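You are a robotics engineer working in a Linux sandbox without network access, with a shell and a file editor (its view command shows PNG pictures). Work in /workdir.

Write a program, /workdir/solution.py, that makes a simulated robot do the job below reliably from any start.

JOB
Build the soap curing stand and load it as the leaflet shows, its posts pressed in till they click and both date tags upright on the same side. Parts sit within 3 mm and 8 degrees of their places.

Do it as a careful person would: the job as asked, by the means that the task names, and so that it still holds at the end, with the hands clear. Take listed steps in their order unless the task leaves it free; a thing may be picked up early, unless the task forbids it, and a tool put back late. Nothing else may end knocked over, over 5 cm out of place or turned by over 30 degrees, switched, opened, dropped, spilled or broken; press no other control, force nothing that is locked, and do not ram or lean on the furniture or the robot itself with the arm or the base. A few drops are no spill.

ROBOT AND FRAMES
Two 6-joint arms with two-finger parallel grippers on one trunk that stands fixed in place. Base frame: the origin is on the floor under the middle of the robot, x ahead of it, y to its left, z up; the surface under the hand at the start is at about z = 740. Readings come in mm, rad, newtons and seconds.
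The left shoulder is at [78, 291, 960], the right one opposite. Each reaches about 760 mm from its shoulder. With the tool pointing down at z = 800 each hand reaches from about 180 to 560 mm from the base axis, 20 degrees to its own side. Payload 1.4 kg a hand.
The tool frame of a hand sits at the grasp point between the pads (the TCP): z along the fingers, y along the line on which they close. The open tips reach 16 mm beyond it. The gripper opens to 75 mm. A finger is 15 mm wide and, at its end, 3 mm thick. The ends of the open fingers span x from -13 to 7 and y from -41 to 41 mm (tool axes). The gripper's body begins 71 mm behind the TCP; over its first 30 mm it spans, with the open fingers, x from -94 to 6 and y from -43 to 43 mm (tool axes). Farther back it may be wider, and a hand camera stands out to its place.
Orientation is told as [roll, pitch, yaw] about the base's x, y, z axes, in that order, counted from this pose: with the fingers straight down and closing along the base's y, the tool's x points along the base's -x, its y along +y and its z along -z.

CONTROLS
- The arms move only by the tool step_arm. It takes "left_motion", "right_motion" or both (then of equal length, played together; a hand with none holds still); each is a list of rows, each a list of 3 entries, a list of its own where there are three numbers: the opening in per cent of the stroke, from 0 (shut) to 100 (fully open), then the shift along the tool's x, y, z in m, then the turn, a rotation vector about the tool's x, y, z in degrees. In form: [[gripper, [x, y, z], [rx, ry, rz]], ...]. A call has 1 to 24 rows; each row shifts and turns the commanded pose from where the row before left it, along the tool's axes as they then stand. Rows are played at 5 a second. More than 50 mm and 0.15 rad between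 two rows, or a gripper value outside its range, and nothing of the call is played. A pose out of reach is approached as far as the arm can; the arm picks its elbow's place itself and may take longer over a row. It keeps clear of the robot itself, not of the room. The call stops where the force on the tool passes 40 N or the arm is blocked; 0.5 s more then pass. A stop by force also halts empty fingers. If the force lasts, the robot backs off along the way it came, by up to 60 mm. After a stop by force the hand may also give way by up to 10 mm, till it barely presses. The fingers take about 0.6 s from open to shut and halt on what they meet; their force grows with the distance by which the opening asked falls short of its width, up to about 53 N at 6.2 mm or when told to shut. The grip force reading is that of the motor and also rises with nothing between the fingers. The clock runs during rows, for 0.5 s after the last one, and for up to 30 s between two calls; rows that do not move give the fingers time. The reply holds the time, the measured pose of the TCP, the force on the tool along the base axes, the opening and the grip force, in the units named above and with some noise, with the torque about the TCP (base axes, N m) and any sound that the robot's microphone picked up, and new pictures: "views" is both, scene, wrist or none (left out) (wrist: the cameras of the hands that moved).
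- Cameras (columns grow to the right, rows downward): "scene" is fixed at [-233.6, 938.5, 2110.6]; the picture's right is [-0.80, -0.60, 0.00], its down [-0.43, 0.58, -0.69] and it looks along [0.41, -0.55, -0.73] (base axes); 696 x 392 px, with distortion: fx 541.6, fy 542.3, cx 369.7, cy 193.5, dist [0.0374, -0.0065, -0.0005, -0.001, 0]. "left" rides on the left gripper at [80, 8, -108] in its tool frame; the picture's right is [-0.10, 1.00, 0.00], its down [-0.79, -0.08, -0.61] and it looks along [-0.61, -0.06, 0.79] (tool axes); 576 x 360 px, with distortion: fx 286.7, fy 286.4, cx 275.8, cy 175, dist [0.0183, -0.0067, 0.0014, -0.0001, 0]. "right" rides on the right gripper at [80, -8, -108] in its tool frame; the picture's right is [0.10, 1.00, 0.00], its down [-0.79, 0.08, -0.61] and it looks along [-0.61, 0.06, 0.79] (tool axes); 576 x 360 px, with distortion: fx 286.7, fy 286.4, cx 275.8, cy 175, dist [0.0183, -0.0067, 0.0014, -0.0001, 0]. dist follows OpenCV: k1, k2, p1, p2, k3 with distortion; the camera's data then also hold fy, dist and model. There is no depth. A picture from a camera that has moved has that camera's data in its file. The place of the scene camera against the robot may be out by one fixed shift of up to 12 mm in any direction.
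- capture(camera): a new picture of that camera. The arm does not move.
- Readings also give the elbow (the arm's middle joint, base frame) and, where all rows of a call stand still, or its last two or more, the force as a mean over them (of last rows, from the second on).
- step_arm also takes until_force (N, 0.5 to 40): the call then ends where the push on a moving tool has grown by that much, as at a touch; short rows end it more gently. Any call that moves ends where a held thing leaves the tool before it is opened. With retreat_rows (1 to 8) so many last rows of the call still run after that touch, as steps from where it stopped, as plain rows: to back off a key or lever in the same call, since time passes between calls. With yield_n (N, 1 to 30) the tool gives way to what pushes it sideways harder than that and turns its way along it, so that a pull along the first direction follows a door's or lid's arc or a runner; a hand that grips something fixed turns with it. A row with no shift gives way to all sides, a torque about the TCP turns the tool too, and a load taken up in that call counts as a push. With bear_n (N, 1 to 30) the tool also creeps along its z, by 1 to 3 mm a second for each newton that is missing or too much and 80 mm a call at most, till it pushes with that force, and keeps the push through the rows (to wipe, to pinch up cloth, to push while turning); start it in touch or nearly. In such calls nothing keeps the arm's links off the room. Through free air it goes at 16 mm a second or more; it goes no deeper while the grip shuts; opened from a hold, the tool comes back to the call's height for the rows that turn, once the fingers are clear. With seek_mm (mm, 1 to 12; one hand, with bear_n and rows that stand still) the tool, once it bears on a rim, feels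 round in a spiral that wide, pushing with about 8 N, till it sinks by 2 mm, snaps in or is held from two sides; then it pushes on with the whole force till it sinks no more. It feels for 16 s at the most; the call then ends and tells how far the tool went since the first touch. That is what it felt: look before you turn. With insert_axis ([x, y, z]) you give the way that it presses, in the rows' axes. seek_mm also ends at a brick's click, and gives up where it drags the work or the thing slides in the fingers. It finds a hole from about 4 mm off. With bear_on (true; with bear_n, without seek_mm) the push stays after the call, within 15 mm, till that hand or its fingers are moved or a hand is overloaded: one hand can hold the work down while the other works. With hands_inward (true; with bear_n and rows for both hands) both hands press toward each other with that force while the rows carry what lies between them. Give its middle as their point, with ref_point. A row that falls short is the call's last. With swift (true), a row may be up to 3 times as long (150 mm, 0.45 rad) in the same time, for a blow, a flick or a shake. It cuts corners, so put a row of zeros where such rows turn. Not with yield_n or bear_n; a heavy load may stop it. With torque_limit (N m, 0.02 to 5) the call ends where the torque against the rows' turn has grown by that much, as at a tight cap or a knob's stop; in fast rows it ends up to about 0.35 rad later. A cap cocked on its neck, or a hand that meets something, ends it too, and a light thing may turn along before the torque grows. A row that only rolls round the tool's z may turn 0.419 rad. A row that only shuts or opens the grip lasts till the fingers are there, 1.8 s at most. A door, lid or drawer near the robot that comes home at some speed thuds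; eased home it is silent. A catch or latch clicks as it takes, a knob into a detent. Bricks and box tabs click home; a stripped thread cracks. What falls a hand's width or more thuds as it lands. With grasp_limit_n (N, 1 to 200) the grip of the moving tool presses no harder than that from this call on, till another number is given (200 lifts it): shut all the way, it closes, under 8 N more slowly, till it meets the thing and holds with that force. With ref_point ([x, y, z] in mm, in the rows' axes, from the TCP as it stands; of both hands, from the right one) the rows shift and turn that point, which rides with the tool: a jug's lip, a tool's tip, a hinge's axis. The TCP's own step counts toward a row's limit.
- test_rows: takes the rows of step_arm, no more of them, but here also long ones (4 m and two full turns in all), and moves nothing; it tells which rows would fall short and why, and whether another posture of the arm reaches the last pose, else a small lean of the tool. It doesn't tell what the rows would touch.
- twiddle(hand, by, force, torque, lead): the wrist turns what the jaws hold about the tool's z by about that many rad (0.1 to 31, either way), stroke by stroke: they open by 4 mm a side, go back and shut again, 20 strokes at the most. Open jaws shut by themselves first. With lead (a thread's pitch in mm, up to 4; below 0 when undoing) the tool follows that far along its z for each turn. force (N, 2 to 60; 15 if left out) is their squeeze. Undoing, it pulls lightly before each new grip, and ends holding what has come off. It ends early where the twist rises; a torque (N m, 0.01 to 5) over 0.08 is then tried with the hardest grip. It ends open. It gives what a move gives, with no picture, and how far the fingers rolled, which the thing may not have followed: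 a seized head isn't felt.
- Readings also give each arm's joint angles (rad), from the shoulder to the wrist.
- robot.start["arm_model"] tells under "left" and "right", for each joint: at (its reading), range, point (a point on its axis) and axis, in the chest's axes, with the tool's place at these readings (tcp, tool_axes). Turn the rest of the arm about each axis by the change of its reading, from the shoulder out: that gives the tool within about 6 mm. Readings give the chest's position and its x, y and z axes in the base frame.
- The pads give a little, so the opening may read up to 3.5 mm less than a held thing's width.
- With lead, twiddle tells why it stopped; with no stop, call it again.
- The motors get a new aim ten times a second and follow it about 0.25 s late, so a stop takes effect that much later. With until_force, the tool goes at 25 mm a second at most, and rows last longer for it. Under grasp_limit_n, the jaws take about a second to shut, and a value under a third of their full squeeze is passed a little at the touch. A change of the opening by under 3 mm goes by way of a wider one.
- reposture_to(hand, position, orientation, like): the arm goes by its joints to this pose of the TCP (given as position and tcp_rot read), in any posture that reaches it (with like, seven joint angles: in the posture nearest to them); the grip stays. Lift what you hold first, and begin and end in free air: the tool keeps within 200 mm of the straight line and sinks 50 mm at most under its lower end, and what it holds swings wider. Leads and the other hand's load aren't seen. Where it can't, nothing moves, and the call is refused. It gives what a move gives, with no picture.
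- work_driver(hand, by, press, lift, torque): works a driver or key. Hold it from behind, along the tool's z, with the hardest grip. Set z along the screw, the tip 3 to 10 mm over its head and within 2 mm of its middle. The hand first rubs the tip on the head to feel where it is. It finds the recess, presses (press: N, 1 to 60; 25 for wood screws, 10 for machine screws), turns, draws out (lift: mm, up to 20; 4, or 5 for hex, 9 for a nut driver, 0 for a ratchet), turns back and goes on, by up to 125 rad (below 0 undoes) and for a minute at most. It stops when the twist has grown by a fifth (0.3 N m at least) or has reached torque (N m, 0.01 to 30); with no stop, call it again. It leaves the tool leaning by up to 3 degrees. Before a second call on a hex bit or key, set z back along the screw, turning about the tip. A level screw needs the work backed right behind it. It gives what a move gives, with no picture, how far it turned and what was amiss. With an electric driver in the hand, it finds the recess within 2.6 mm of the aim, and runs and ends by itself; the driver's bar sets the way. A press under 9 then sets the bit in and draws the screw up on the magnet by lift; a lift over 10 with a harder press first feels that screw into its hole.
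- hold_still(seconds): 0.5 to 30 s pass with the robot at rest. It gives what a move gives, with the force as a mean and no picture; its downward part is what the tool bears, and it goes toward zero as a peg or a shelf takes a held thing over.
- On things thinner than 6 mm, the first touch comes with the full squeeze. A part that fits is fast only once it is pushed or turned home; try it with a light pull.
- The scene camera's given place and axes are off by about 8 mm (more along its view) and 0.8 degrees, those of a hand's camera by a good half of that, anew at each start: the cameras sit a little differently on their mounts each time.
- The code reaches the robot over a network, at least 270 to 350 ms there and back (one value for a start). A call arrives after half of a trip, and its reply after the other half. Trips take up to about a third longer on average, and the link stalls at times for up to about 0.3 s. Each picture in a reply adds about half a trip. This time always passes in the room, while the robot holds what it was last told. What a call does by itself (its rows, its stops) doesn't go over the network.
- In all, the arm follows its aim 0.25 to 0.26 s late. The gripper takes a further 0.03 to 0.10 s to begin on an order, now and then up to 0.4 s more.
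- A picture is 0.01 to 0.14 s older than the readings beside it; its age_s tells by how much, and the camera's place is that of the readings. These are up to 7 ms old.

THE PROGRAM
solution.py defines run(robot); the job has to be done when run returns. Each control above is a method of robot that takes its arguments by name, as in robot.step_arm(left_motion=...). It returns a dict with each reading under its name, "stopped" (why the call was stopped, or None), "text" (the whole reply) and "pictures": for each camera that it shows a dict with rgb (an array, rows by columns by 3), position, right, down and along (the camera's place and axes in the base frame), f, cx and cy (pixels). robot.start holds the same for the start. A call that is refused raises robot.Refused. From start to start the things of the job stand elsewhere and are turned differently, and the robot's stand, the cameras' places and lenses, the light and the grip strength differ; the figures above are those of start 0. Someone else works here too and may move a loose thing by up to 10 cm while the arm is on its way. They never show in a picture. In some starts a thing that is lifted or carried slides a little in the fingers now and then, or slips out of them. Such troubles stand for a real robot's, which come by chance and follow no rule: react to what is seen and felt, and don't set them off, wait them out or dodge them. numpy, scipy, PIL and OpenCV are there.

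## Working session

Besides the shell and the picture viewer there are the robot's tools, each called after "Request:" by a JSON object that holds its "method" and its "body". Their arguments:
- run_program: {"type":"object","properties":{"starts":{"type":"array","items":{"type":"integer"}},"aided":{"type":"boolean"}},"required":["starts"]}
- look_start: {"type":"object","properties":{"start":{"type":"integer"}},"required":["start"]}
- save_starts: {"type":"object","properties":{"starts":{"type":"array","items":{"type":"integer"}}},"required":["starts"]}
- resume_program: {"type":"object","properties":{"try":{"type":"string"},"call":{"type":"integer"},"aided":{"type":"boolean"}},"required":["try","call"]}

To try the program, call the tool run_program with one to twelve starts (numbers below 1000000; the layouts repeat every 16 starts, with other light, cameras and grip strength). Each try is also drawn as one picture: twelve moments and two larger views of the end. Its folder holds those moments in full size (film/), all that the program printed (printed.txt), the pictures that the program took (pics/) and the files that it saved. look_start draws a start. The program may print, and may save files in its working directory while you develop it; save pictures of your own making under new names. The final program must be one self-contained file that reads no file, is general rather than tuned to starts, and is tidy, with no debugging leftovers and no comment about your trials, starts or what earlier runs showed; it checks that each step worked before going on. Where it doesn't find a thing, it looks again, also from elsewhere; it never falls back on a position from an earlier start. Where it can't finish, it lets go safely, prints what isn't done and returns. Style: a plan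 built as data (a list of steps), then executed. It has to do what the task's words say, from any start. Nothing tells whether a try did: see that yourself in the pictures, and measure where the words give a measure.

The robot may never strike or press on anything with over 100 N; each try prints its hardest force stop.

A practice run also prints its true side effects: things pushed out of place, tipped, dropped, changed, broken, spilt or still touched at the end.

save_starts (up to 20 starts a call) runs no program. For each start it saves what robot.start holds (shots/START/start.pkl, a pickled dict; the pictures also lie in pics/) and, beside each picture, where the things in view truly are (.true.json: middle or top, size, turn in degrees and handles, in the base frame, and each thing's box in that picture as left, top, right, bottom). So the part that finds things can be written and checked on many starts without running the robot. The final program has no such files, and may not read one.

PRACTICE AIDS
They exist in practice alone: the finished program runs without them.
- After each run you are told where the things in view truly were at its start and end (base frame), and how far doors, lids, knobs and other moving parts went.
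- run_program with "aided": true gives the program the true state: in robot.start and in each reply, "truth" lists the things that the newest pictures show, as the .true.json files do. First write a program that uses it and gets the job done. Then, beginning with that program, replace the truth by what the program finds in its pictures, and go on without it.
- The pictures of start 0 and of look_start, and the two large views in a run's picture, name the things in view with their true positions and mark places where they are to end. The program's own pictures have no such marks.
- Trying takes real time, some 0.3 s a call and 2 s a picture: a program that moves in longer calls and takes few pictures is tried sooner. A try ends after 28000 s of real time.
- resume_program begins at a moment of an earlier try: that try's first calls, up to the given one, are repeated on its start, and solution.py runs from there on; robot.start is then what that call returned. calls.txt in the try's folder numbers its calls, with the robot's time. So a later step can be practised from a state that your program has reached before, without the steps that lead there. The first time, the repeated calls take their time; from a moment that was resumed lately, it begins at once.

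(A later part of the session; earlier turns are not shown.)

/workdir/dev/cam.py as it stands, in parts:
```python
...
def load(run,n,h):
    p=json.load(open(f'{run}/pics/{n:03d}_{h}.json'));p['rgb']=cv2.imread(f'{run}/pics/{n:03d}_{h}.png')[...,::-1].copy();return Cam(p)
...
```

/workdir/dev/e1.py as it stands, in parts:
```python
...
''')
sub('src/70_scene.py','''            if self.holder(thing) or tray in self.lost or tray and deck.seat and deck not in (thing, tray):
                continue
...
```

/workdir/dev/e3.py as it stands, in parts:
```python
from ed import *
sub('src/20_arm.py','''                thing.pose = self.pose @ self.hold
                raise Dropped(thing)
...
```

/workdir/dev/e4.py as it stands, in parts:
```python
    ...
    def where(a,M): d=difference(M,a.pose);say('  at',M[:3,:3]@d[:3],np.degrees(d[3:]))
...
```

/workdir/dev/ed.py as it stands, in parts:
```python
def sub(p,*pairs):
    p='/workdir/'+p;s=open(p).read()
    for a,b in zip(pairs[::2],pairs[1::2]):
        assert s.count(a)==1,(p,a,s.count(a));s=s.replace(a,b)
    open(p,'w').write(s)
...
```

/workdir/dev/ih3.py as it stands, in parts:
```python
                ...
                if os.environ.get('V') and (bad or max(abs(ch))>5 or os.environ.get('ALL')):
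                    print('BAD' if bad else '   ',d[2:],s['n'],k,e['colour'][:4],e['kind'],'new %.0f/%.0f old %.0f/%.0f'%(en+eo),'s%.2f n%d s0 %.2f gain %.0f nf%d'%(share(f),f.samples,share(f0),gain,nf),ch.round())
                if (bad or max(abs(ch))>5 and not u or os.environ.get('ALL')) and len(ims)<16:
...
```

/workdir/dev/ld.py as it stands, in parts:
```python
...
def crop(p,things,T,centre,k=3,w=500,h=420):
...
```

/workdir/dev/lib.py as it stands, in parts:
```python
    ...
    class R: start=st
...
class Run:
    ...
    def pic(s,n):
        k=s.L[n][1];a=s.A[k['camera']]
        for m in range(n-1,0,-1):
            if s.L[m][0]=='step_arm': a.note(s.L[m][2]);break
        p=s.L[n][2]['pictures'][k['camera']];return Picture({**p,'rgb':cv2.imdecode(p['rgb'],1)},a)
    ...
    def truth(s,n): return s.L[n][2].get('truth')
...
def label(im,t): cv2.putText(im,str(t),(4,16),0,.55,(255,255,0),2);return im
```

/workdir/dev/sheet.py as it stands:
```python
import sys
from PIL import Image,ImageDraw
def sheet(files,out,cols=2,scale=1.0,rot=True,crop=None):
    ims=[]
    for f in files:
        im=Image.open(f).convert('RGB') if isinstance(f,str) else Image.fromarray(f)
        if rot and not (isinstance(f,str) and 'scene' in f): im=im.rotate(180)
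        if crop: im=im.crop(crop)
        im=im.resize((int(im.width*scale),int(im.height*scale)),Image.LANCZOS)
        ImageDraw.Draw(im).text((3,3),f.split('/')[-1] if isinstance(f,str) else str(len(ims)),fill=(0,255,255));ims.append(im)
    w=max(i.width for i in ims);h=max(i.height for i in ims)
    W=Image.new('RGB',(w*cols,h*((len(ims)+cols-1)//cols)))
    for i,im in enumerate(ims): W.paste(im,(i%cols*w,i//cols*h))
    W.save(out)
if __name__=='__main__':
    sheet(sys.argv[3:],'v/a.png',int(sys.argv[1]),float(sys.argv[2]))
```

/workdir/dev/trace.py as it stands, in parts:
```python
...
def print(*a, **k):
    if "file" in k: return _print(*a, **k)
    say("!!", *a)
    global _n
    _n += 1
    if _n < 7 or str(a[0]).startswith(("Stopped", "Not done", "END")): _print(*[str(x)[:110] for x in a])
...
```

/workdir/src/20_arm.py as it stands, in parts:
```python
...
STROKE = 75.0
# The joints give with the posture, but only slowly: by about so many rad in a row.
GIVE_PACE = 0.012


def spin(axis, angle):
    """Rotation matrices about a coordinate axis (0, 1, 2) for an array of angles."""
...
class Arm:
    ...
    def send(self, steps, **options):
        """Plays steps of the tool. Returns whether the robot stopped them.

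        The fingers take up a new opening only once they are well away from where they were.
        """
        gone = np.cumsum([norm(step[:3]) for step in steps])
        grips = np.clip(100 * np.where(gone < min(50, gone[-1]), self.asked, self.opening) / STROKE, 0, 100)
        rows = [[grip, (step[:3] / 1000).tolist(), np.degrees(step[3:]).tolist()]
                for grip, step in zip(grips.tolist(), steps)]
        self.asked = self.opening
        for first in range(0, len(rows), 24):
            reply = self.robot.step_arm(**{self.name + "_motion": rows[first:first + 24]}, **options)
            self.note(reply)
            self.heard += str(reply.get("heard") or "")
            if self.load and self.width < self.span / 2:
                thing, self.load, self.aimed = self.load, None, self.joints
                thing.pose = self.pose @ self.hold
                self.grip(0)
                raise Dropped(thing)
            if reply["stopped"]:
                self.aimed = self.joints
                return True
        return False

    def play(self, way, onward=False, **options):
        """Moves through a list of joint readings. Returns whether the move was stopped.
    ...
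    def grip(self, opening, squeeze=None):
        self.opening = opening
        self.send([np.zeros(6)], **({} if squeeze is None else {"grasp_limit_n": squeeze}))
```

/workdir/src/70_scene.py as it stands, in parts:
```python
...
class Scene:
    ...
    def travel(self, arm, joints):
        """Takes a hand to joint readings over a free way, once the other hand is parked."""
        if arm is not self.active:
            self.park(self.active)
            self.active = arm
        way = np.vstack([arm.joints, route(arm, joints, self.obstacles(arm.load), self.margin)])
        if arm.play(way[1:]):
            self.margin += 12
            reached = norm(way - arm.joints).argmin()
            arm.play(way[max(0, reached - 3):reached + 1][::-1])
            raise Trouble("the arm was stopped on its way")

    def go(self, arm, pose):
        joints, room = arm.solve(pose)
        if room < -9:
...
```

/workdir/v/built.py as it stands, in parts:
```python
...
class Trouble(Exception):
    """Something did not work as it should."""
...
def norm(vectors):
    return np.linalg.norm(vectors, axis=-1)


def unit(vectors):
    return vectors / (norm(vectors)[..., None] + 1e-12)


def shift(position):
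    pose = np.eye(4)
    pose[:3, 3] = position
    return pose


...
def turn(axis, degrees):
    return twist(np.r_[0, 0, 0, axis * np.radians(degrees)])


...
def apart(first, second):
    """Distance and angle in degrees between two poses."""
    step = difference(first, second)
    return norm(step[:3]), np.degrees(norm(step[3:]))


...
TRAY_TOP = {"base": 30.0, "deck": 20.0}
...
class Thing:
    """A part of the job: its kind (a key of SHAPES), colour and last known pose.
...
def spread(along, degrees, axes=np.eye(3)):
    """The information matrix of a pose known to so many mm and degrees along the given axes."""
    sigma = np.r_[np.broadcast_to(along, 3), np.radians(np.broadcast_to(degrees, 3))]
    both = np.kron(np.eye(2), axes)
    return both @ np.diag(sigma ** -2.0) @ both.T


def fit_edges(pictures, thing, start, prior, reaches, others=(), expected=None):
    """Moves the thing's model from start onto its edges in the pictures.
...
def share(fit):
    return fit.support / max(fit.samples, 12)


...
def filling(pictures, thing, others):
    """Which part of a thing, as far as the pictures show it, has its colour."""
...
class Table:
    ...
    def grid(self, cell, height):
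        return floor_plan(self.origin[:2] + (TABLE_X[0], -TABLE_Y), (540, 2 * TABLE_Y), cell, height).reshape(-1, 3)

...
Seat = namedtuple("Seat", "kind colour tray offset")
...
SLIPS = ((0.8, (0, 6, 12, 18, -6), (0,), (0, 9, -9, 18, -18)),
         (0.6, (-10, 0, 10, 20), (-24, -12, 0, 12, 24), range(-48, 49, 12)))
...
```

```bash
cd /workdir/dev; python - <<'P'
from ed import *
sub('src/20_arm.py',
'''        gone = np.cumsum([norm(step[:3]) for step in steps])
        grips = np.clip(100 * np.where(gone < min(50, gone[-1]), self.asked, self.opening) / STROKE, 0, 100)
        rows = [[grip, (step[:3] / 1000).tolist(), np.degrees(step[3:]).tolist()]
                for grip, step in zip(grips.tolist(), steps)]
        self.asked = self.opening
''','''        away = np.searchsorted(np.cumsum([norm(step[:3]) for step in steps]), 60) + LAG_ROWS
        openings = np.where(np.arange(len(steps)) < away, self.asked, self.opening).clip(0, STROKE).tolist()
        rows = [[100 * opening / STROKE, (step[:3] / 1000).tolist(), np.degrees(step[3:]).tolist()]
                for opening, step in zip(openings, steps)]
''',
'''                self.aimed = self.joints
                return True
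        return False
''','''                self.aimed = self.joints
                return True
        self.asked = openings[-1]
        return False
''',
'''        self.opening = opening
        self.send(''','''        self.opening = self.asked = opening
        self.send(''',
'''GIVE_PACE = 0.012
''','''GIVE_PACE = 0.012
# The arm trails the rows of a move by up to so many.
LAG_ROWS = 2
''')
sub('src/70_scene.py',
'''            raise Trouble("the arm was stopped on its way")
''','''            raise Trouble("the arm was stopped on its way")
        if abs(arm.asked - arm.opening) > 0.5:
            arm.grip(arm.opening)
''')
P
cat ../src/50_room.py; cat spy.py trace.py ld.py; sed -n 1,60p lib.py
```

```text
# ------------------------------------------------------------------------- keeping clear

def hand_balls(opening):
    """The hand as balls (x, y, z, radius) in the tool frame."""
    body = [(x, y, z, 13) for x in np.linspace(-83, -4, 5) for y in (-33, -11, 11, 33) for z in (-76, -96)]
    motor = [(-44, 0, -122, 42), (-44, 0, -160, 42)]
    camera = [(87, 0, -117, 22)] + [(x, 0, -112, 10) for x in (18, 36, 54)]
    fingers = finger_points(opening)
    return np.vstack([np.c_[fingers, np.zeros(len(fingers))], body, motor, camera])


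def surface_points(thing, spacing=14):
    """Points over the boxes of a thing, in its own frame."""
    points = []
    for centre, half in thing.shape.boxes:
        grid = np.array(list(itertools.product(*(np.linspace(-1, 1, 2 + int(2 * h / spacing)) for h in half))))
        points.append(centre + half * grid[abs(grid).max(1) == 1])
    return np.vstack(points)


class Obstacles:
    """Boxes to keep clear of. With grazing, the hand may brush the things."""

    def __init__(self, things, fixtures=(), grazing=False):
        self.things, self.grazing = things, grazing
        boxes = [(thing.pose @ shift(centre), np.maximum(half - 4 * grazing, 1))
                 for thing in things for centre, half in thing.shape.boxes]
        poses, halves = zip(*(boxes + list(fixtures)))
        self.poses, self.halves = np.array(poses), np.array(halves, float)
        self.extent = (abs(self.poses[:, :3, :3]) @ self.halves[..., None])[..., 0]

    def gaps(self, points, radii=0.0, far=40.0):
        """How far each ball stays from the nearest box, up to far."""
        gaps = np.full(points.shape[:-1], far)
        radii = np.broadcast_to(radii, gaps.shape)
        cloud, centres = points.reshape(-1, 3), self.poses[:, :3, 3]
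        away = np.maximum(cloud.min(0, initial=1e9) - centres, centres - cloud.max(0, initial=-1e9)) - self.extent
        some = away.max(1) < far + radii.max(initial=0)
        for pose, half, extent in zip(self.poses[some], self.halves[some], self.extent[some]):
            near = (abs(points - pose[:3, 3]) - extent).max(-1) < far + radii
            if near.any():
                beyond = abs((points[near] - pose[:3, 3]) @ pose[:3, :3]) - half
                gap = norm(np.maximum(beyond, 0)) + np.minimum(beyond.max(1), 0) - radii[near]
                gaps[near] = np.minimum(gaps[near], gap)
        return gaps

    def clearance(self, arm, joints, balls, far=12.0):
        """The smallest gap of the hand, wrist and forearm for each row of joint readings."""
        tools = arm.true(joints)
        points = balls[:, :3] @ np.swapaxes(tools[:, :3, :3], 1, 2) + tools[:, None, :3, 3]
        elbow, end, wrist = np.split(arm.chain.links(arm.true_joints(joints)), 3, axis=1)
        forearm = end + (elbow - end) * np.array([[0], [0.25], [0.5], [0.75], [1]])
        motor = wrist + 58 * unit(np.cross(wrist - end, np.cross(Z, wrist - arm.chain.shoulder)))
        radii = np.r_[balls[:, 3], [45] * 5, 38]
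        return self.gaps(np.concatenate([points, forearm, motor], 1), radii, far).min(1)


def raised(arm, joints, height, pull):
    """Joints that take the tool up to a height and nearer to the shoulder, as far as they can."""
    pose = arm.chain.forward(joints)
    inward = unit((arm.chain.shoulder - pose[:3, 3]) * (1, 1, 0))
    joints = arm.chain.solve(shift(max(0, height - pose[2, 3]) * Z + pull * inward) @ pose)[0]
    joints = joints + max(0, FOREARM_BEND + 0.45 - joints[2]) * np.array([0, -0.5, 1, -0.5, 0, 0])
    return np.clip(joints, JOINT_LOW + 0.07, JOINT_HIGH - 0.07)


def eased(arm, corners, pace):
    """Joint readings along the corners, in rows that start and end gently, and the way gone.

    A nearly stretched arm goes slowly, since its elbow swings far for a short step.
    """
    fine = np.vstack([np.linspace(a, b, 30) for a, b in zip(corners, corners[1:])])
    poses = arm.chain.forward(fine)
    turned = np.linalg.norm(np.diff(poses[:, :3, :3], axis=0), axis=(1, 2)) * 215
    gone = np.r_[0, np.cumsum(np.maximum(norm(np.diff(poses[:, :3, 3], axis=0)), turned))]
    paces = np.minimum(pace, np.minimum(12 + gone, 6 + 0.5 * (gone[-1] - gone)))
    paces, marks = np.minimum(paces, 7 + 0.5 * arm.chain.solve(poses)[1]), [0.0]
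    while marks[-1] < gone[-1] or len(marks) == 1:
        marks.append(min(gone[-1], marks[-1] + np.interp(marks[-1], gone, paces)))
    return np.stack([np.interp(marks, gone, column) for column in fine.T], 1), np.array(marks)


def route(arm, goal, obstacles, margin):
    """The lowest way to the goal joints that keeps the hand and its load clear of things."""
    balls = hand_balls(max(arm.width, arm.opening))
    if arm.load:
        points = carry(arm.hold, surface_points(arm.load))
        balls = np.vstack([balls, np.c_[points, np.zeros(len(points))]])
    best = None
    for height, pull in ((0, 0), (880, 0), (920, 0), (960, 0), (960, 70), (1010, 0), (1010, 70), (1070, 100)):
        vias = [raised(arm, end, height, pull) for end in (arm.joints, goal)] if height else []
        way, gone = eased(arm, [arm.joints] + vias + [goal], 32 if arm.load else 40)
        gaps = obstacles.clearance(arm, np.vstack([way, (way[1:] + way[:-1]) / 2]), balls, margin + 2.0)
        gone = np.r_[gone, (gone[1:] + gone[:-1]) / 2]
        wanted = np.minimum(gaps[0] + 0.15 * gone, gaps[len(way) - 1] + 0.15 * (gone.max() - gone)) - 2
        lack = (np.minimum(wanted, margin) - gaps).max()
        if best is None or lack < best[0]:
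            best = lack, way[1:], gaps.min() - min(gaps[0], gaps[len(way) - 1], 4)
        if lack <= 0:
            break
    if best[2] < -3:
        raise Trouble("no free way")
    return best[1]




import pickle, time, os, traceback
np.set_printoptions(precision=1, suppress=True, linewidth=200)
cv2.setNumThreads(1)
LOG = open("log.txt", "w") if os.path.basename(os.path.dirname(os.getcwd())) == "runs" else None


def say(*a):
    print(*a, file=LOG, flush=True)


def packed(r):
    r = dict(r); r["pictures"] = {h: {**p, "rgb": cv2.imencode(".png", np.asarray(p["rgb"], np.uint8))[1]} for h, p in r.get("pictures", {}).items()}
    return r


class Spy:
    def __init__(s, robot):
        s.r = robot; s.start = robot.start; s.Refused = robot.Refused; s.n = 0; s.t0 = time.time(); s.truth = None
        s.f = open("log.pkl", "wb"); pickle.dump(packed(s.start), s.f)

    def __getattr__(s, name):
        def call(**k):
            if s.n > 1300: raise RuntimeError("too many calls")
            r = getattr(s.r, name)(**k); s.n += 1; pickle.dump((name, k, packed(r)), s.f); s.f.flush()
            if r.get("truth"): s.truth = r["truth"]
            if name != "capture":
                h = "left" if "left_motion" in k else "right"
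                say("   #%d t%.0f/%.0f/%.0f %s n%d" % (s.n, r["time_s"], time.time() - s.t0, time.process_time(), h[0], len(k.get(h + "_motion", []))),
                    " ".join("%s=%s" % (a[:5], b) for a, b in k.items() if "motion" not in a),
                    np.array(r[h + "_position"]), "F", np.array(r[h + "_contact_force"]), "w", r[h + "_gripper_width"], r[h + "_finger_force"], (r["stopped"] or "")[:110], r.get("heard") or "")
            else: say("   #%d picture %s" % (s.n, k["camera"]))
            return r
        return call


_run = run
_print = print
def print(*a, **k):
    if "file" in k: return _print(*a, **k)
    say("!!", *a)
    global _n
    _n += 1
    if _n < 7 or str(a[0]).startswith(("Stopped", "Not done", "END")): _print(*[str(x)[:110] for x in a])
_n = 0
STATE = open("state.pkl", "wb") if LOG else None
D = np.array([1, 1, 1, 57.3, 57.3, 57.3])
def lean_of(M): return int(np.degrees(np.arctan2(-M[2, 0], -M[2, 2])))
def snap(tag):
    sc = JOB.scene
    pickle.dump((SPY.n, tag, [a.error for a in sc.arms], [(t.kind, t.colour, t.pose, t.seat and tuple(t.seat)) for t in sc.things],
                 [(a.name, a.hold) for a in sc.arms if a.load], sc.table and dict(sc.table.__dict__)), STATE); STATE.flush()
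def wrap(cls, name, before=None, after=None):
    old = getattr(cls, name)
    def new(self, *a, **k):
        keep = before(self, *a, **k) if before else None
        r = old(self, *a, **k)
        if after: after(self, keep, r, *a, **k)
        return r
    setattr(cls, name, new)
def _init(self, keep, r, *a):
    global JOB
    JOB = self
wrap(Job, "__init__", None, _init)
def _move(s):
    m = s.move; snap("move")
    say("MOVE", m.thing.name, m.thing.position, m.arm.name, "w%d lean %d>%d askew %s cost %.1f" % (m.grasp.width, lean_of(m.thing.pose @ m.grasp.pose), lean_of(m.target @ m.grasp.pose), m.askew, m.cost), "SEAT" if m.seat else "STAGE", m.target[:3, 3])
wrap(Handling, "carry_out", _move)
wrap(Scene, "survey", None, lambda s, k, r: (snap("survey"), say("SURVEY", [(t.name, t.position.round().tolist()) for t in s.things], "lost", [t.name for t in s.lost])))
wrap(Scene, "confirm", lambda s, p, t: (snap("confirm " + t.name), t.pose)[1], lambda s, k, r, p, t: say("  confirm", t.name, step_between(k, t.pose) * D, "share %.2f n%d" % (share(r), r.samples)))
wrap(Scene, "sight_tray", lambda s, p, t, st: (snap("tray"), t.pose)[1], lambda s, k, r, p, t, st: say("  tray", None if r is None else step_between(k, r) * D))
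wrap(Handling, "sight_load", lambda s, p: (snap("load"), p.tool @ s.arm.hold)[1], lambda s, k, r, p: say("  load", step_between(k, r.pose) * D, "share %.2f n%d" % (share(r), r.samples), "rel", step_between(s.target, s.thing.pose) * D))
wrap(Handling, "sink", None, lambda s, k, r, h: say("  sunk to %.0f" % h, step_between(s.target, s.arm.pose @ s.arm.hold) * D))
wrap(Handling, "push_home", None, lambda s, k, r: say("  HOME" if r else "  PECK", s.thing.name, "%.1f" % s.height(), s.arm.heard))
wrap(Scene, "mislay", lambda s, t: (snap("mislay"), say("  MISLAY", t.name, t.position)))
wrap(Scene, "take_stock", lambda s, p: (snap("stock"), {t: t.pose for t in s.things + s.lost})[1], lambda s, k, r, p: say("  STOCK", [(t.name[:6], "S" if t.seat else "L" if t in s.lost else round(float(apart(k[t], t.pose)[0]))) for t in r]))
wrap(Scene, "pick_out", lambda s, *a, **kw: (snap("search"), list(s.lost))[1], lambda s, k, r, *a, **kw: say("  FOUND", [(t.name, t.position.round().tolist(), t.pose[2, :3].round(2).tolist(), bool(t.seat)) for t in k if t not in s.lost], "lost", [t.name for t in s.lost]))
_refit = refit
def run(robot):
    global SPY
    SPY = Spy(robot)
    try: _run(SPY)
    except Exception: say(traceback.format_exc()); _print(traceback.format_exc()[-250:])
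    snap("end"); print("END calls %d cpu %.0f troubles %d seated %d" % (SPY.n, time.process_time(), _n, sum(bool(t.seat) for t in JOB.scene.things)))
from lib import *
def loadstate(R,n):
    """picture, things, held thing with the pose after the fit"""
    p=R.pic(n);c=[x for x in R.S if x[0]==n and x[1] in('tray','load')] or [x for x in R.S if x[0]>=n][:1]
    x=c[-1];T=[]
    for k,col,M,seat in x[3]: T.append(Thing(k,col,M));T[-1].seat=seat and Seat(*seat)
    hold=dict(x[4]).get(p.arm.name);t=None
    if hold is not None:
        M=p.tool@hold;mv=[y for y in R.S if y[0]<=n and y[1]=='load'][-1]
        t=min(T,key=lambda t:norm(t.position-M[:3,3])) if x[1]=='tray' else None
        if t: t.pose=M
    return p,T,t
def crop(p,things,T,centre,k=3,w=500,h=420):
    c=p.project(centre);o=c-np.array([w,h])/2/k
    im=cv2.warpAffine(p.rgb,np.array([[k,0,-o[0]*k],[0,k,-o[1]*k]],float),(w,h),flags=cv2.INTER_CUBIC)
    im=(255*(im/255.)**float(os.environ.get('G',0.7))).astype(np.uint8)
    for t in things:
        pts,nr,kd=visible_edges(p,t,t.pose,[u for u in T if u is not t])
        if len(pts):
            ac=unit((nr@p.pose[:3,:3])[:,:2]);px=p.project(pts);off,cl=match_edges(p,t,px,ac,kd,2)
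            for u,f,wt in zip(px,off,cl):
                g=wt*np.exp(-.5*(f/.6)**2);cv2.circle(im,tuple(np.round((u-o)*k).astype(int).tolist()),1,(0,255,255) if g>.5 else (255,0,0) if wt<.5 else (255,255,0),-1)
    return im
if __name__=='__main__':
    R=Run(sys.argv[1]);ims=[]
    for n in map(int,sys.argv[2:]):
        p,T,t=loadstate(R,n);c=t.position if t else carry(p.tool,20*Z)
        ims.append(label(crop(p,([t] if t else [])+[u for u in T if u.kind in TRAY_TOP and os.environ.get('T')],T,c,float(os.environ.get('K',2.5))),n))
        if t:
            u=min([u for u in R.truth(n) if t.kind in u['name']],key=lambda u:norm(np.array(u['centre'])-t.position),default=None)
            b=[v for v in R.truth(n) if 'base' in v['name']]
            print(n,t.position,'tilt %.0f'%np.degrees(np.arccos(abs(t.pose[2,2]))),'true',u and (u['centre'],u['tilt'],u['yaw']),'base',b and (b[0]['centre'],b[0]['yaw']))
    grid(ims,int(os.environ.get('C',3)))
import sys,pickle,glob,time,os;sys.path.insert(0,'/workdir/dev')
exec(compile(''.join(open(f).read() for f in sorted(glob.glob('/workdir/src/*.py'))),'/workdir/v/built.py','exec'))
open('/workdir/v/built.py','w').write(''.join(open(f).read() for f in sorted(glob.glob('/workdir/src/*.py'))))
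np.set_printoptions(precision=2,suppress=True,linewidth=190)
from sheet import sheet
def arms_of(st):
    class R: start=st
    return {h:Arm(R,h,k) for h,k in (('left',1),('right',-1))}
def overlay(p,things,k=2,im=None,others=()):
    if im is None: im=cv2.resize(p.rgb,None,fx=k,fy=k,interpolation=cv2.INTER_CUBIC)
    for t in things:
        pts=visible_edges(p,t,t.pose,others)[0]
        for u in p.project(pts): cv2.circle(im,tuple(int(v) for v in np.round((u+.5)*k-.5)),1 if k>2 else 0,(0,255,255),-1)
    return im
def handline(p,im,k=2):
    m=cv2.resize(p.hand,None,fx=k,fy=k);cs,_=cv2.findContours(m,cv2.RETR_LIST,cv2.CHAIN_APPROX_NONE);cv2.drawContours(im,cs,-1,(255,0,255),1);return im
def unpack(r):
    r['pictures']={h:{**p,'rgb':cv2.imdecode(p['rgb'],1)} for h,p in r['pictures'].items()};return r
def readlog(d):
    f=open(d+'/log.pkl','rb');st=unpack(pickle.load(f));L=[]
    while True:
        try: n,k,r=pickle.load(f)
        except Exception: return st,L
        L.append((n,k,unpack(r)))
def survey_of(s):
    d='/workdir/runs/007_start%d'%s;st,L=readlog(d);A=arms_of(st);E,T=pickle.load(open(d+'/cal.pkl','rb'))
    A['right'].error,A['left'].error=E;P=[]
    for n,k,r in L:
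        if n=='capture': P.append(Picture(r['pictures'][k['camera']],A[k['camera']]))
        else:
            for a in A.values(): a.note(r)
    return A,P,[Thing('base','brown',T[0]),Thing('deck','wood',T[1])],st
sys.path.insert(0,'/workdir')
def truth_things(s):
    from tr import things
    os.chdir('/workdir');out=[]
    for t in things(s%16):
        n=t['name'].split()
        if n[-1]=='soap':
            M=level(t['centre'],t['yaw']-90)
            if t['tilt']==90: M=M@turn(X,90)
            x=Thing('soap',n[1],M);x.tilt=t['tilt'];out.append(x)
        if n[-1]=='tag': x=Thing('tag',n[0],level(t['centre'],0));x.tilt=0;out.append(x)
    b=[x for x in out if x.colour=='orange'][0].position+(188,260,0)
    for y in (229,281,333,385): x=Thing('post','wood',level((b[0]-188,b[1]+y,802),0));x.tilt=0;out.append(x)
    return out,b
def detail(p,t,pose=None,others=(),k=5,size=300):
    pose=t.pose if pose is None else pose
    pts,nr,kd=visible_edges(p,t,pose,others);c=p.project(pose[:3,3]);o=c-size/2/k
    im=cv2.warpAffine(p.rgb,np.array([[k,0,-o[0]*k],[0,k,-o[1]*k]],float),(size,size),flags=cv2.INTER_CUBIC)
    if len(pts):
        ac=unit((nr@p.pose[:3,:3])[:,:2]);px=p.project(pts);off,cl=match_edges(p,t,px,ac,kd,2)
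        for u,a,f,w in zip(px,ac,off,cl):
            g=w*np.exp(-.5*(f/.6)**2);cv2.circle(im,tuple(np.round((u-o)*k).astype(int).tolist()),1,(0,255,255) if g>.5 else (255,0,0) if w<.5 else (255,255,0),-1)
    return im
class Run:
    def __init__(s,d):
        s.d=d='/workdir/runs/'+d;f=open(d+'/log.pkl','rb');s.st=unpack(pickle.load(f));s.L=[None];s.S=[]
        while True:
            try: s.L.append(pickle.load(f))
```

```bash
cd /workdir/dev; cat > t21.py <<'P'
# dumps all candidate in-hand fits of soaps and tags with their truth
from ld import *
rows=[]
for d in sys.argv[2:]:
    try: R=Run(d)
    except Exception as e: continue
    first=False
    for i,x in enumerate(R.S):
        if x[1]=='move': first=True
        if x[1]!='load' or not first: continue
        first=False;n=x[0];p=R.pic(n);hold=dict(x[4])[p.arm.name];T=[]
        for k,c,M,seat in x[3]: T.append(Thing(k,c,M));T[-1].seat=seat and Seat(*seat)
        t=min(T,key=lambda t:norm(t.position-(p.tool@hold)[:3,3]))
        mv=[y for y in R.S[:i] if y[1].startswith('confirm')][-1][1][8:]
        if t.name!=mv:
            c=[u for u in T if u.name==mv]
            if not c: continue
            cf=[y for y in R.S[:i] if y[1].startswith('confirm')][-1]
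            t=min([u for u in c if not u.seat] or c,key=lambda t:norm(t.position-(p.tool@hold)[:3,3]))
        if t.kind=='deck': continue
        tool=p.tool;held=tool@hold
        u=min([u for u in R.truth(n) or [] if t.kind in u['name'] and (t.kind=='post' or t.colour in u['name'])],key=lambda u:norm(np.array(u['centre'])-held[:3,3]),default=None)
        if u is None or norm(np.array(u['centre'])-held[:3,3])>45: continue
        model=Thing(t.kind,t.colour,None,gripped=True)
        prior,reaches=spread((2,0.5,2),(1,2,1),tool[:3,:3]),(8,6,4,3,2,2)
        near=[o for o in T if o is not t and (o.kind in TRAY_TOP or o.seat)]
        ahead=unit(np.cross(tool[:3,1],Z))
        f0=fit_edges([p],model,held,prior,reaches,near);C=[]
        def rec(f,st):
            model.pose=f.pose
            C.append((st,f.support,f.samples,filling([p],model,near),f.pose))
        rec(f0,(0,0,0))
        if share(f0)<0.8:
            for enough,*slips in SLIPS:
                if share(f0)<enough+.05:
                    for st in itertools.product(*slips):
                        drop,side,swing=st
                        rec(fit_edges([p],model,shift(side*ahead-drop*Z)@tool@turn(Y,swing)@hold,prior,reaches,near),st)
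        rows.append((d,n,t.name,tool,hold,u,C))
pickle.dump(rows,open(sys.argv[1],'wb'))
P
A=$(ls ../runs | grep -E "^(022|023|028|029)_"); (timeout 570 python t21.py ../v/c_a.pkl $(echo "$A" | awk 'NR%2==0') & timeout 570 python t21.py ../v/c_b.pkl $(echo "$A" | awk 'NR%2==1'); wait)
cat > t22.py <<'P'
from lib import *
r=pickle.load(open('../v/c_a.pkl','rb'))+pickle.load(open('../v/c_b.pkl','rb'));print(len(r))
np.set_printoptions(precision=0)
fold=lambda a:min(a,180-a)
tilt=lambda M:np.degrees(np.arccos(min(1,abs(M[2,2]))))
for d,n,name,tool,hold,u,C in r:
    held=tool@hold
    def worth(c):
        dist,ang=apart(held,c[4]);return 130*c[1]/(c[2]+10)+40*c[3]-(np.clip(2*dist+ang-4,0,10)+.25*dist+.8*ang)
    b=max(C,key=worth);c=C[0]
    e0=held[:3,3]-u['centre'];e=b[4][:3,3]-u['centre'];tt=fold(u['tilt'])
    if apart(held,b[4])[1]>5 or apart(held,b[4])[0]>8 or abs(tilt(held)-tt)>4 or norm(e0)>8:
        print(d[2:].replace('start',''),n,name[:6],'lean',int(np.degrees(np.arctan2(-tool[2,0],-tool[2,2]))),'| truth: e',e0,'t%.0f'%(tilt(held)-tt),'| f0 %.2f n%d f%.2f'%(c[1]/max(c[2],12),c[2],c[3]),'| best %.2f n%d f%.2f'%(b[1]/max(b[2],12),b[2],b[3]),'mv %.0f/%.0f'%apart(held,b[4]),'e',e,'t%.0f'%(tilt(b[4])-tt),'gain %.0f'%(worth(b)-worth(c)))
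P
timeout 100 python t22.py
```

```text
481
2_22 85 charco lean 22 | truth: e [-2. -1.  5.] t-5 | f0 0.59 n90 f1.00 | best 0.87 n90 f1.00 mv 6/4 e [-1. -1. -0.] t-1 gain 23
3_24 426 rose s lean 51 | truth: e [-16.   1.  -3.] t1 | f0 0.44 n78 f1.00 | best 0.76 n78 f1.00 mv 14/8 e [-2.  1. -0.] t7 gain 18
3_29 301 honey  lean 14 | truth: e [-1.  2.  8.] t-4 | f0 0.63 n78 f1.00 | best 0.76 n78 f1.00 mv 8/1 e [-2.  2. -0.] t-3 gain 15
3_29 408 honey  lean 45 | truth: e [-16.  -2.  -3.] t-5 | f0 0.45 n78 f1.00 | best 0.80 n78 f1.00 mv 14/4 e [-2. -2. -2.] t-1 gain 24
3_42 389 honey  lean 44 | truth: e [-12.  -1.   0.] t0 | f0 0.47 n78 f1.00 | best 0.69 n78 f1.00 mv 12/0 e [-1. -2. -2.] t0 gain 20
8_73 202 clay s lean -44 | truth: e [-6. -2.  7.] t15 | f0 0.43 n78 f1.00 | best 0.70 n78 f1.00 mv 10/8 e [-6. -4. -2.] t15 gain 20
8_73 504 rose s lean 52 | truth: e [-9.  3.  1.] t-1 | f0 0.47 n48 f1.00 | best 0.81 n78 f1.00 mv 11/1 e [ 2.  3. -2.] t-0 gain 30
8_79 133 clay s lean 51 | truth: e [-7.  1. -3.] t1 | f0 0.69 n48 f1.00 | best 0.81 n78 f1.00 mv 4/8 e [-6.  1.  1.] t7 gain 3
8_79 137 clay s lean 44 | truth: e [-4. -1.  5.] t-11 | f0 0.59 n78 f1.00 | best 0.59 n78 f1.00 mv 2/1 e [-3. -0.  4.] t-10 gain 0
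8_79 200 charco lean 44 | truth: e [-15.  -0.  -5.] t-0 | f0 0.27 n90 f1.00 | best 0.73 n78 f1.00 mv 16/0 e [ 0. -0.  1.] t-0 gain 42
8_79 438 rose s lean 52 | truth: e [-5. -0. -4.] t-1 | f0 0.39 n78 f1.00 | best 0.60 n78 f1.00 mv 11/2 e [ 6. -1. -2.] t1 gain 15
9_81 134 clay s lean 44 | truth: e [-7. -2. -4.] t-0 | f0 0.47 n78 f1.00 | best 0.62 n78 f1.00 mv 4/3 e [-6. -3. -0.] t3 gain 9
9_81 393 honey  lean 52 | truth: e [-13.  -4.  -0.] t-1 | f0 0.22 n48 f1.00 | best 0.52 n48 f1.00 mv 13/0 e [-0. -4.  0.] t-0 gain 20
9_83 363 rose s lean 52 | truth: e [ -4.  -2. -11.] t-0 | f0 0.26 n48 f1.00 | best 0.65 n48 f1.00 mv 8/1 e [-3. -2. -4.] t1 gain 29
9_85 382 rose s lean 52 | truth: e [-5.  2. -1.] t-0 | f0 0.48 n48 f1.00 | best 0.68 n48 f1.00 mv 10/11 e [ 1.  2. -8.] t10 gain 1
9_89 132 clay s lean -44 | truth: e [-6.  1.  4.] t15 | f0 0.50 n78 f1.00 | best 0.50 n78 f1.00 mv 1/2 e [-6.  0.  4.] t16 gain 0
9_89 181 charco lean -44 | truth: e [1. 3. 1.] t-4 | f0 0.75 n78 f1.00 | best 0.75 n78 f1.00 mv 3/5 e [1. 0. 1.] t-0 gain 0
9_89 195 charco lean 30 | truth: e [ 2. -2. 22.] t0 | f0 0.22 n90 f0.75 | best 0.72 n90 f1.00 mv 23/1 e [-1. -2. -0.] t1 gain 52
9_92 106 clay s lean 52 | truth: e [-7.  1. -2.] t-1 | f0 0.70 n48 f1.00 | best 0.87 n78 f1.00 mv 4/8 e [-5.  1.  1.] t7 gain 11
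9_92 157 clay s lean 45 | truth: e [-3. -2.  0.] t-6 | f0 0.66 n78 f1.00 | best 0.66 n78 f1.00 mv 0/0 e [-3. -2.  1.] t-6 gain 0
9_92 296 clay s lean 46 | truth: e [-1.  0.  1.] t-6 | f0 0.73 n78 f0.92 | best 0.73 n78 f0.92 mv 1/0 e [-2.  0.  1.] t-6 gain 0
9_92 327 clay s lean 52 | truth: e [ 4. -2. -3.] t-1 | f0 0.63 n48 f1.00 | best 0.80 n48 f1.00 mv 5/8 e [-1. -2. -3.] t7 gain 10
9_92 601 rose s lean 45 | truth: e [-17.   1.  -1.] t-0 | f0 0.30 n78 f1.00 | best 0.63 n78 f1.00 mv 26/3 e [ 8.  0. -9.] t2 gain 21
3_28 125 charco lean 37 | truth: e [ 1. -0.  4.] t-5 | f0 0.79 n90 f1.00 | best 0.79 n90 f1.00 mv 5/5 e [-2. -0. -1.] t-0 gain 0
3_28 334 honey  lean 30 | truth: e [-1. -2. 21.] t-1 | f0 0.28 n78 f0.84 | best 0.70 n49 f1.00 mv 20/0 e [-1. -2.  1.] t-0 gain 35
3_28 389 rose s lean 44 | truth: e [-18.   0.  -2.] t-1 | f0 0.31 n78 f1.00 | best 0.74 n78 f1.00 mv 22/2 e [ 4. -0. -4.] t1 gain 34
3_30 397 honey  lean 52 | truth: e [-5. -2.  0.] t0 | f0 0.49 n48 f1.00 | best 0.83 n78 f1.00 mv 10/11 e [ 2. -2. -7.] t11 gain 22
8_65 129 clay s lean 37 | truth: e [-7. -0. -3.] t-1 | f0 0.51 n78 f1.00 | best 0.73 n78 f1.00 mv 9/2 e [ 2. -0. -2.] t1 gain 19
8_65 418 honey  lean 52 | truth: e [-12.  -4.  -0.] t-4 | f0 0.34 n48 f1.00 | best 0.83 n78 f1.00 mv 12/13 e [-1. -4. -5.] t9 gain 36
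8_68 114 clay s lean 44 | truth: e [ 7.  2. -8.] t-1 | f0 0.45 n78 f1.00 | best 0.61 n78 f1.00 mv 13/1 e [-5.  2. -2.] t-2 gain 17
8_74 385 honey  lean 52 | truth: e [-6. -2. -3.] t1 | f0 0.32 n78 f1.00 | best 0.51 n78 f1.00 mv 12/1 e [ 6. -1. -3.] t1 gain 9
8_78 335 rose s lean 52 | truth: e [-5.  0. -0.] t-4 | f0 0.66 n78 f1.00 | best 0.66 n78 f1.00 mv 1/0 e [-4.  1. -0.] t-4 gain 0
9_84 133 clay s lean 44 | truth: e [ 4.  2. -5.] t-1 | f0 0.57 n78 f1.00 | best 0.78 n78 f1.00 mv 5/8 e [  3.   2. -11.] t7 gain 7
9_84 162 charco lean 52 | truth: e [-20.   2.  -6.] t0 | f0 0.44 n48 f1.00 | best 0.67 n78 f1.00 mv 4/9 e [-19.   2.  -2.] t8 gain 13
9_84 165 charco lean 44 | truth: e [-16.  -7.   4.] t-12 | f0 0.64 n78 f1.00 | best 0.89 n78 f1.00 mv 13/0 e [-4.  0.  4.] t-12 gain 15
9_84 640 orange lean 19 | truth: e [-1.  2. -1.] t-0 | f0 0.21 n49 f0.43 | best 0.59 n19 f1.00 mv 23/0 e [-1. 25. -2.] t-0 gain 35
9_88 351 honey  lean 52 | truth: e [ 7. -1. -3.] t-0 | f0 0.48 n48 f1.00 | best 0.74 n48 f1.00 mv 9/0 e [-1. -1. -0.] t-0 gain 16
9_88 402 rose s lean 52 | truth: e [-2.  0. -7.] t-1 | f0 0.34 n48 f1.00 | best 0.78 n78 f1.00 mv 9/5 e [1. 0. 1.] t2 gain 37
9_88 458 rose s lean 52 | truth: e [-14.   4.  -8.] t-0 | f0 0.40 n48 f1.00 | best 0.80 n78 f1.00 mv 16/10 e [-1.  4.  1.] t8 gain 31
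9_88 462 rose s lean 43 | truth: e [-1. 14.  3.] t-9 | f0 0.40 n48 f1.00 | best 0.76 n78 f1.00 mv 11/1 e [-1.  3.  3.] t-9 gain 35
9_90 384 honey  lean 51 | truth: e [-9. -2. -4.] t-0 | f0 0.39 n78 f1.00 | best 0.76 n78 f1.00 mv 9/13 e [-1. -2. -9.] t13 gain 23
```

```bash
cd /workdir/dev; cat > t23.py <<'P'
from lib import *
r=pickle.load(open('../v/c_a.pkl','rb'))+pickle.load(open('../v/c_b.pkl','rb'))
np.set_printoptions(precision=0)
fold=lambda a:min(a,180-a)
tilt=lambda M:np.degrees(np.arccos(min(1,abs(M[2,2]))))
D=[]
for d,n,name,tool,hold,u,C in r:
    held=tool@hold;tt=fold(u['tilt'])
    A=np.array([(c[1],c[2],c[3],*apart(held,c[4]),norm(c[4][:3,3]-u['centre']),tilt(c[4])-tt,*(c[4][:3,3]-u['centre'])) for c in C])
    D.append((d,n,name,A,C[0][2]))
def ev(ka,k2,kd,den,show=False):
    bad=0;tot=0
    for d,n,name,A,n0 in D:
        s,m,f,dist,ang,e,te=A.T[:7]
        w=130*s/(np.maximum(m,den*n0)+10)+40*f-(np.clip(2*dist+ang-4,0,10)+kd*dist+ka*ang+k2*(ang-4).clip(0))
        k=w.argmax()
        b=e[k]>6.5 or abs(te[k])>4.5;bad+=b;tot+=max(0,e[k]-3)+max(0,abs(te[k])-2)
        if b and show: print(d,n,name,'%.2f n%d mv %.0f/%.0f'%(s[k]/m[k],m[k],dist[k],ang[k]),A[k,7:],'t%.0f'%te[k],'| best possible',A[(e+abs(te)).argmin(),[3,4,5,6]],'%.2f'%(s/m)[(e+abs(te)).argmin()])
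    return bad,round(tot)
for k2 in (0,1,2,3,5,8):
    print(k2,[ev(.8,k2,kd,.7) for kd in (0.1,.25,.5,.8,1.2)])
ev(.8,3,.5,.7,True)
P
timeout 100 python t23.py
```

```text
0 [(np.int64(25), 377), (np.int64(24), 365), (np.int64(22), 348), (np.int64(22), 347), (np.int64(22), 356)]
1 [(np.int64(19), 322), (np.int64(19), 320), (np.int64(18), 322), (np.int64(18), 311), (np.int64(17), 301)]
2 [(np.int64(18), 315), (np.int64(18), 313), (np.int64(17), 306), (np.int64(17), 295), (np.int64(17), 294)]
3 [(np.int64(16), 300), (np.int64(16), 297), (np.int64(15), 291), (np.int64(15), 280), (np.int64(15), 278)]
5 [(np.int64(15), 311), (np.int64(15), 308), (np.int64(14), 285), (np.int64(14), 276), (np.int64(15), 287)]
8 [(np.int64(15), 311), (np.int64(15), 308), (np.int64(14), 285), (np.int64(14), 276), (np.int64(15), 287)]
023_start24 426 rose soap 0.62 n78 mv 4/1 [-16.   1.   1.] t0 | best possible [14.  1.  4.  1.] 0.63
028_start73 83 charcoal soap 0.69 n78 mv 1/1 [-6.  2. -3.] t0 | best possible [ 2.  1.  5. -0.] 0.46
028_start73 202 clay soap 0.70 n78 mv 10/8 [-6. -4. -2.] t15 | best possible [ 7.  3.  6. 15.] 0.51
028_start79 137 clay soap 0.59 n78 mv 2/1 [-3. -0.  4.] t-10 | best possible [ 7. 10.  3. -1.] 0.58
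028_start79 438 rose soap 0.60 n78 mv 11/2 [ 6. -1. -2.] t1 | best possible [ 5.  0.  5. -1.] 0.49
029_start81 134 clay soap 0.62 n78 mv 4/3 [-6. -3. -0.] t3 | best possible [10.  1.  5. -0.] 0.55
029_start89 132 clay soap 0.50 n78 mv 1/2 [-6.  0.  4.] t16 | best possible [ 6.  2.  7. 15.] 0.45
029_start92 157 clay soap 0.66 n78 mv 0/0 [-3. -2.  1.] t-6 | best possible [1. 9. 3. 2.] 0.30
029_start92 296 clay soap 0.73 n78 mv 1/0 [-2.  0.  1.] t-6 | best possible [2. 9. 3. 1.] 0.25
028_start74 385 honey soap 0.51 n78 mv 12/1 [ 6. -1. -3.] t1 | best possible [2. 1. 6. 2.] 0.32
029_start84 162 charcoal soap 0.44 n48 mv 1/1 [-19.   2.  -7.] t0 | best possible [26.  0.  6.  0.] 0.20
029_start84 165 charcoal soap 0.89 n78 mv 13/0 [-4.  0.  4.] t-12 | best possible [15. 11.  4. -2.] 0.67
029_start84 640 orange tag 0.59 n19 mv 23/0 [-1. 25. -2.] t-0 | best possible [ 0.  0.  2. -1.] 0.21
029_start88 458 rose soap 0.80 n78 mv 16/10 [-1.  4.  1.] t8 | best possible [16.  1.  6.  0.] 0.58
029_start88 462 rose soap 0.76 n78 mv 11/1 [-1.  3.  3.] t-9 | best possible [13. 10.  3.  1.] 0.64/workdir/dev/t23.py:18: RuntimeWarning: invalid value encountered in divide
  if b and show: print(d,n,name,'%.2f n%d mv %.0f/%.0f'%(s[k]/m[k],m[k],dist[k],ang[k]),A[k,7:],'t%.0f'%te[k],'| best possible',A[(e+abs(te)).argmin(),[3,4,5,6]],'%.2f'%(s/m)[(e+abs(te)).argmin()])
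```

```bash
cd /workdir/dev; cat > t24.py <<'P'
from ld import *
r=pickle.load(open('../v/c_a.pkl','rb'))+pickle.load(open('../v/c_b.pkl','rb'))
ims=[]
for a in sys.argv[1:]:
    dd,nn=a.split('#');d,n,name,tool,hold,u,C=[x for x in r if x[0].replace('start','')==dd and x[1]==int(nn)][0]
    R=Run(d);p=R.pic(n);k,c=name.split()[::-1]
    M=tool@hold
    print(a,name,u['centre'],u['tilt'],u['yaw'],'held',M[:3,3],M[2,:3],'hold',hold[:3,3])
    for pose in (M,shift(np.array(u['centre'])-M[:3,3])@M):
        t=Thing(k,c,pose,gripped=True);ims.append(label(crop(p,[t],[t],M[:3,3],2,w=380,h=330),a))
grid(ims,4)
P
timeout 200 python t24.py 029_84#162 029_88#458 023_24#426 029_90#384 028_73#202 029_89#132
```

```text
029_84#162 charcoal soap [605.0, -1.0, 828.0] 0 88.0 held [584.66   1.35 821.92] [0. 0. 1.] hold [-1.12  0.   10.37]
029_88#458 rose soap [597.0, -4.0, 915.0] 1 -90.0 held [582.81  -0.02 907.  ] [ 0.01 -0.01  1.  ] hold [-0.55 -0.   13.15]
023_24#426 rose soap [599.0, 0.0, 911.0] 0 -90.0 held [583.18   0.77 908.17] [ 0.02 -0.    1.  ] hold [-0.98  0.   12.58]
029_90#384 honey soap [590.0, -143.0, 910.0] 1 90.0 held [ 581.29 -145.46  906.41] [0.01 0.01 1.  ] hold [-0.13  0.   14.91]
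028_73#202 clay soap [471.0, -308.0, 800.0] 106 90.0 held [ 464.84 -310.02  806.98] [ 1.    0.02 -0.01] hold [-14.84   0.    36.36]
029_89#132 clay soap [471.0, -311.0, 803.0] 106 90.0 held [ 464.75 -309.6   807.23] [ 1.    0.01 -0.01] hold [-17.94   0.    35.57]
```

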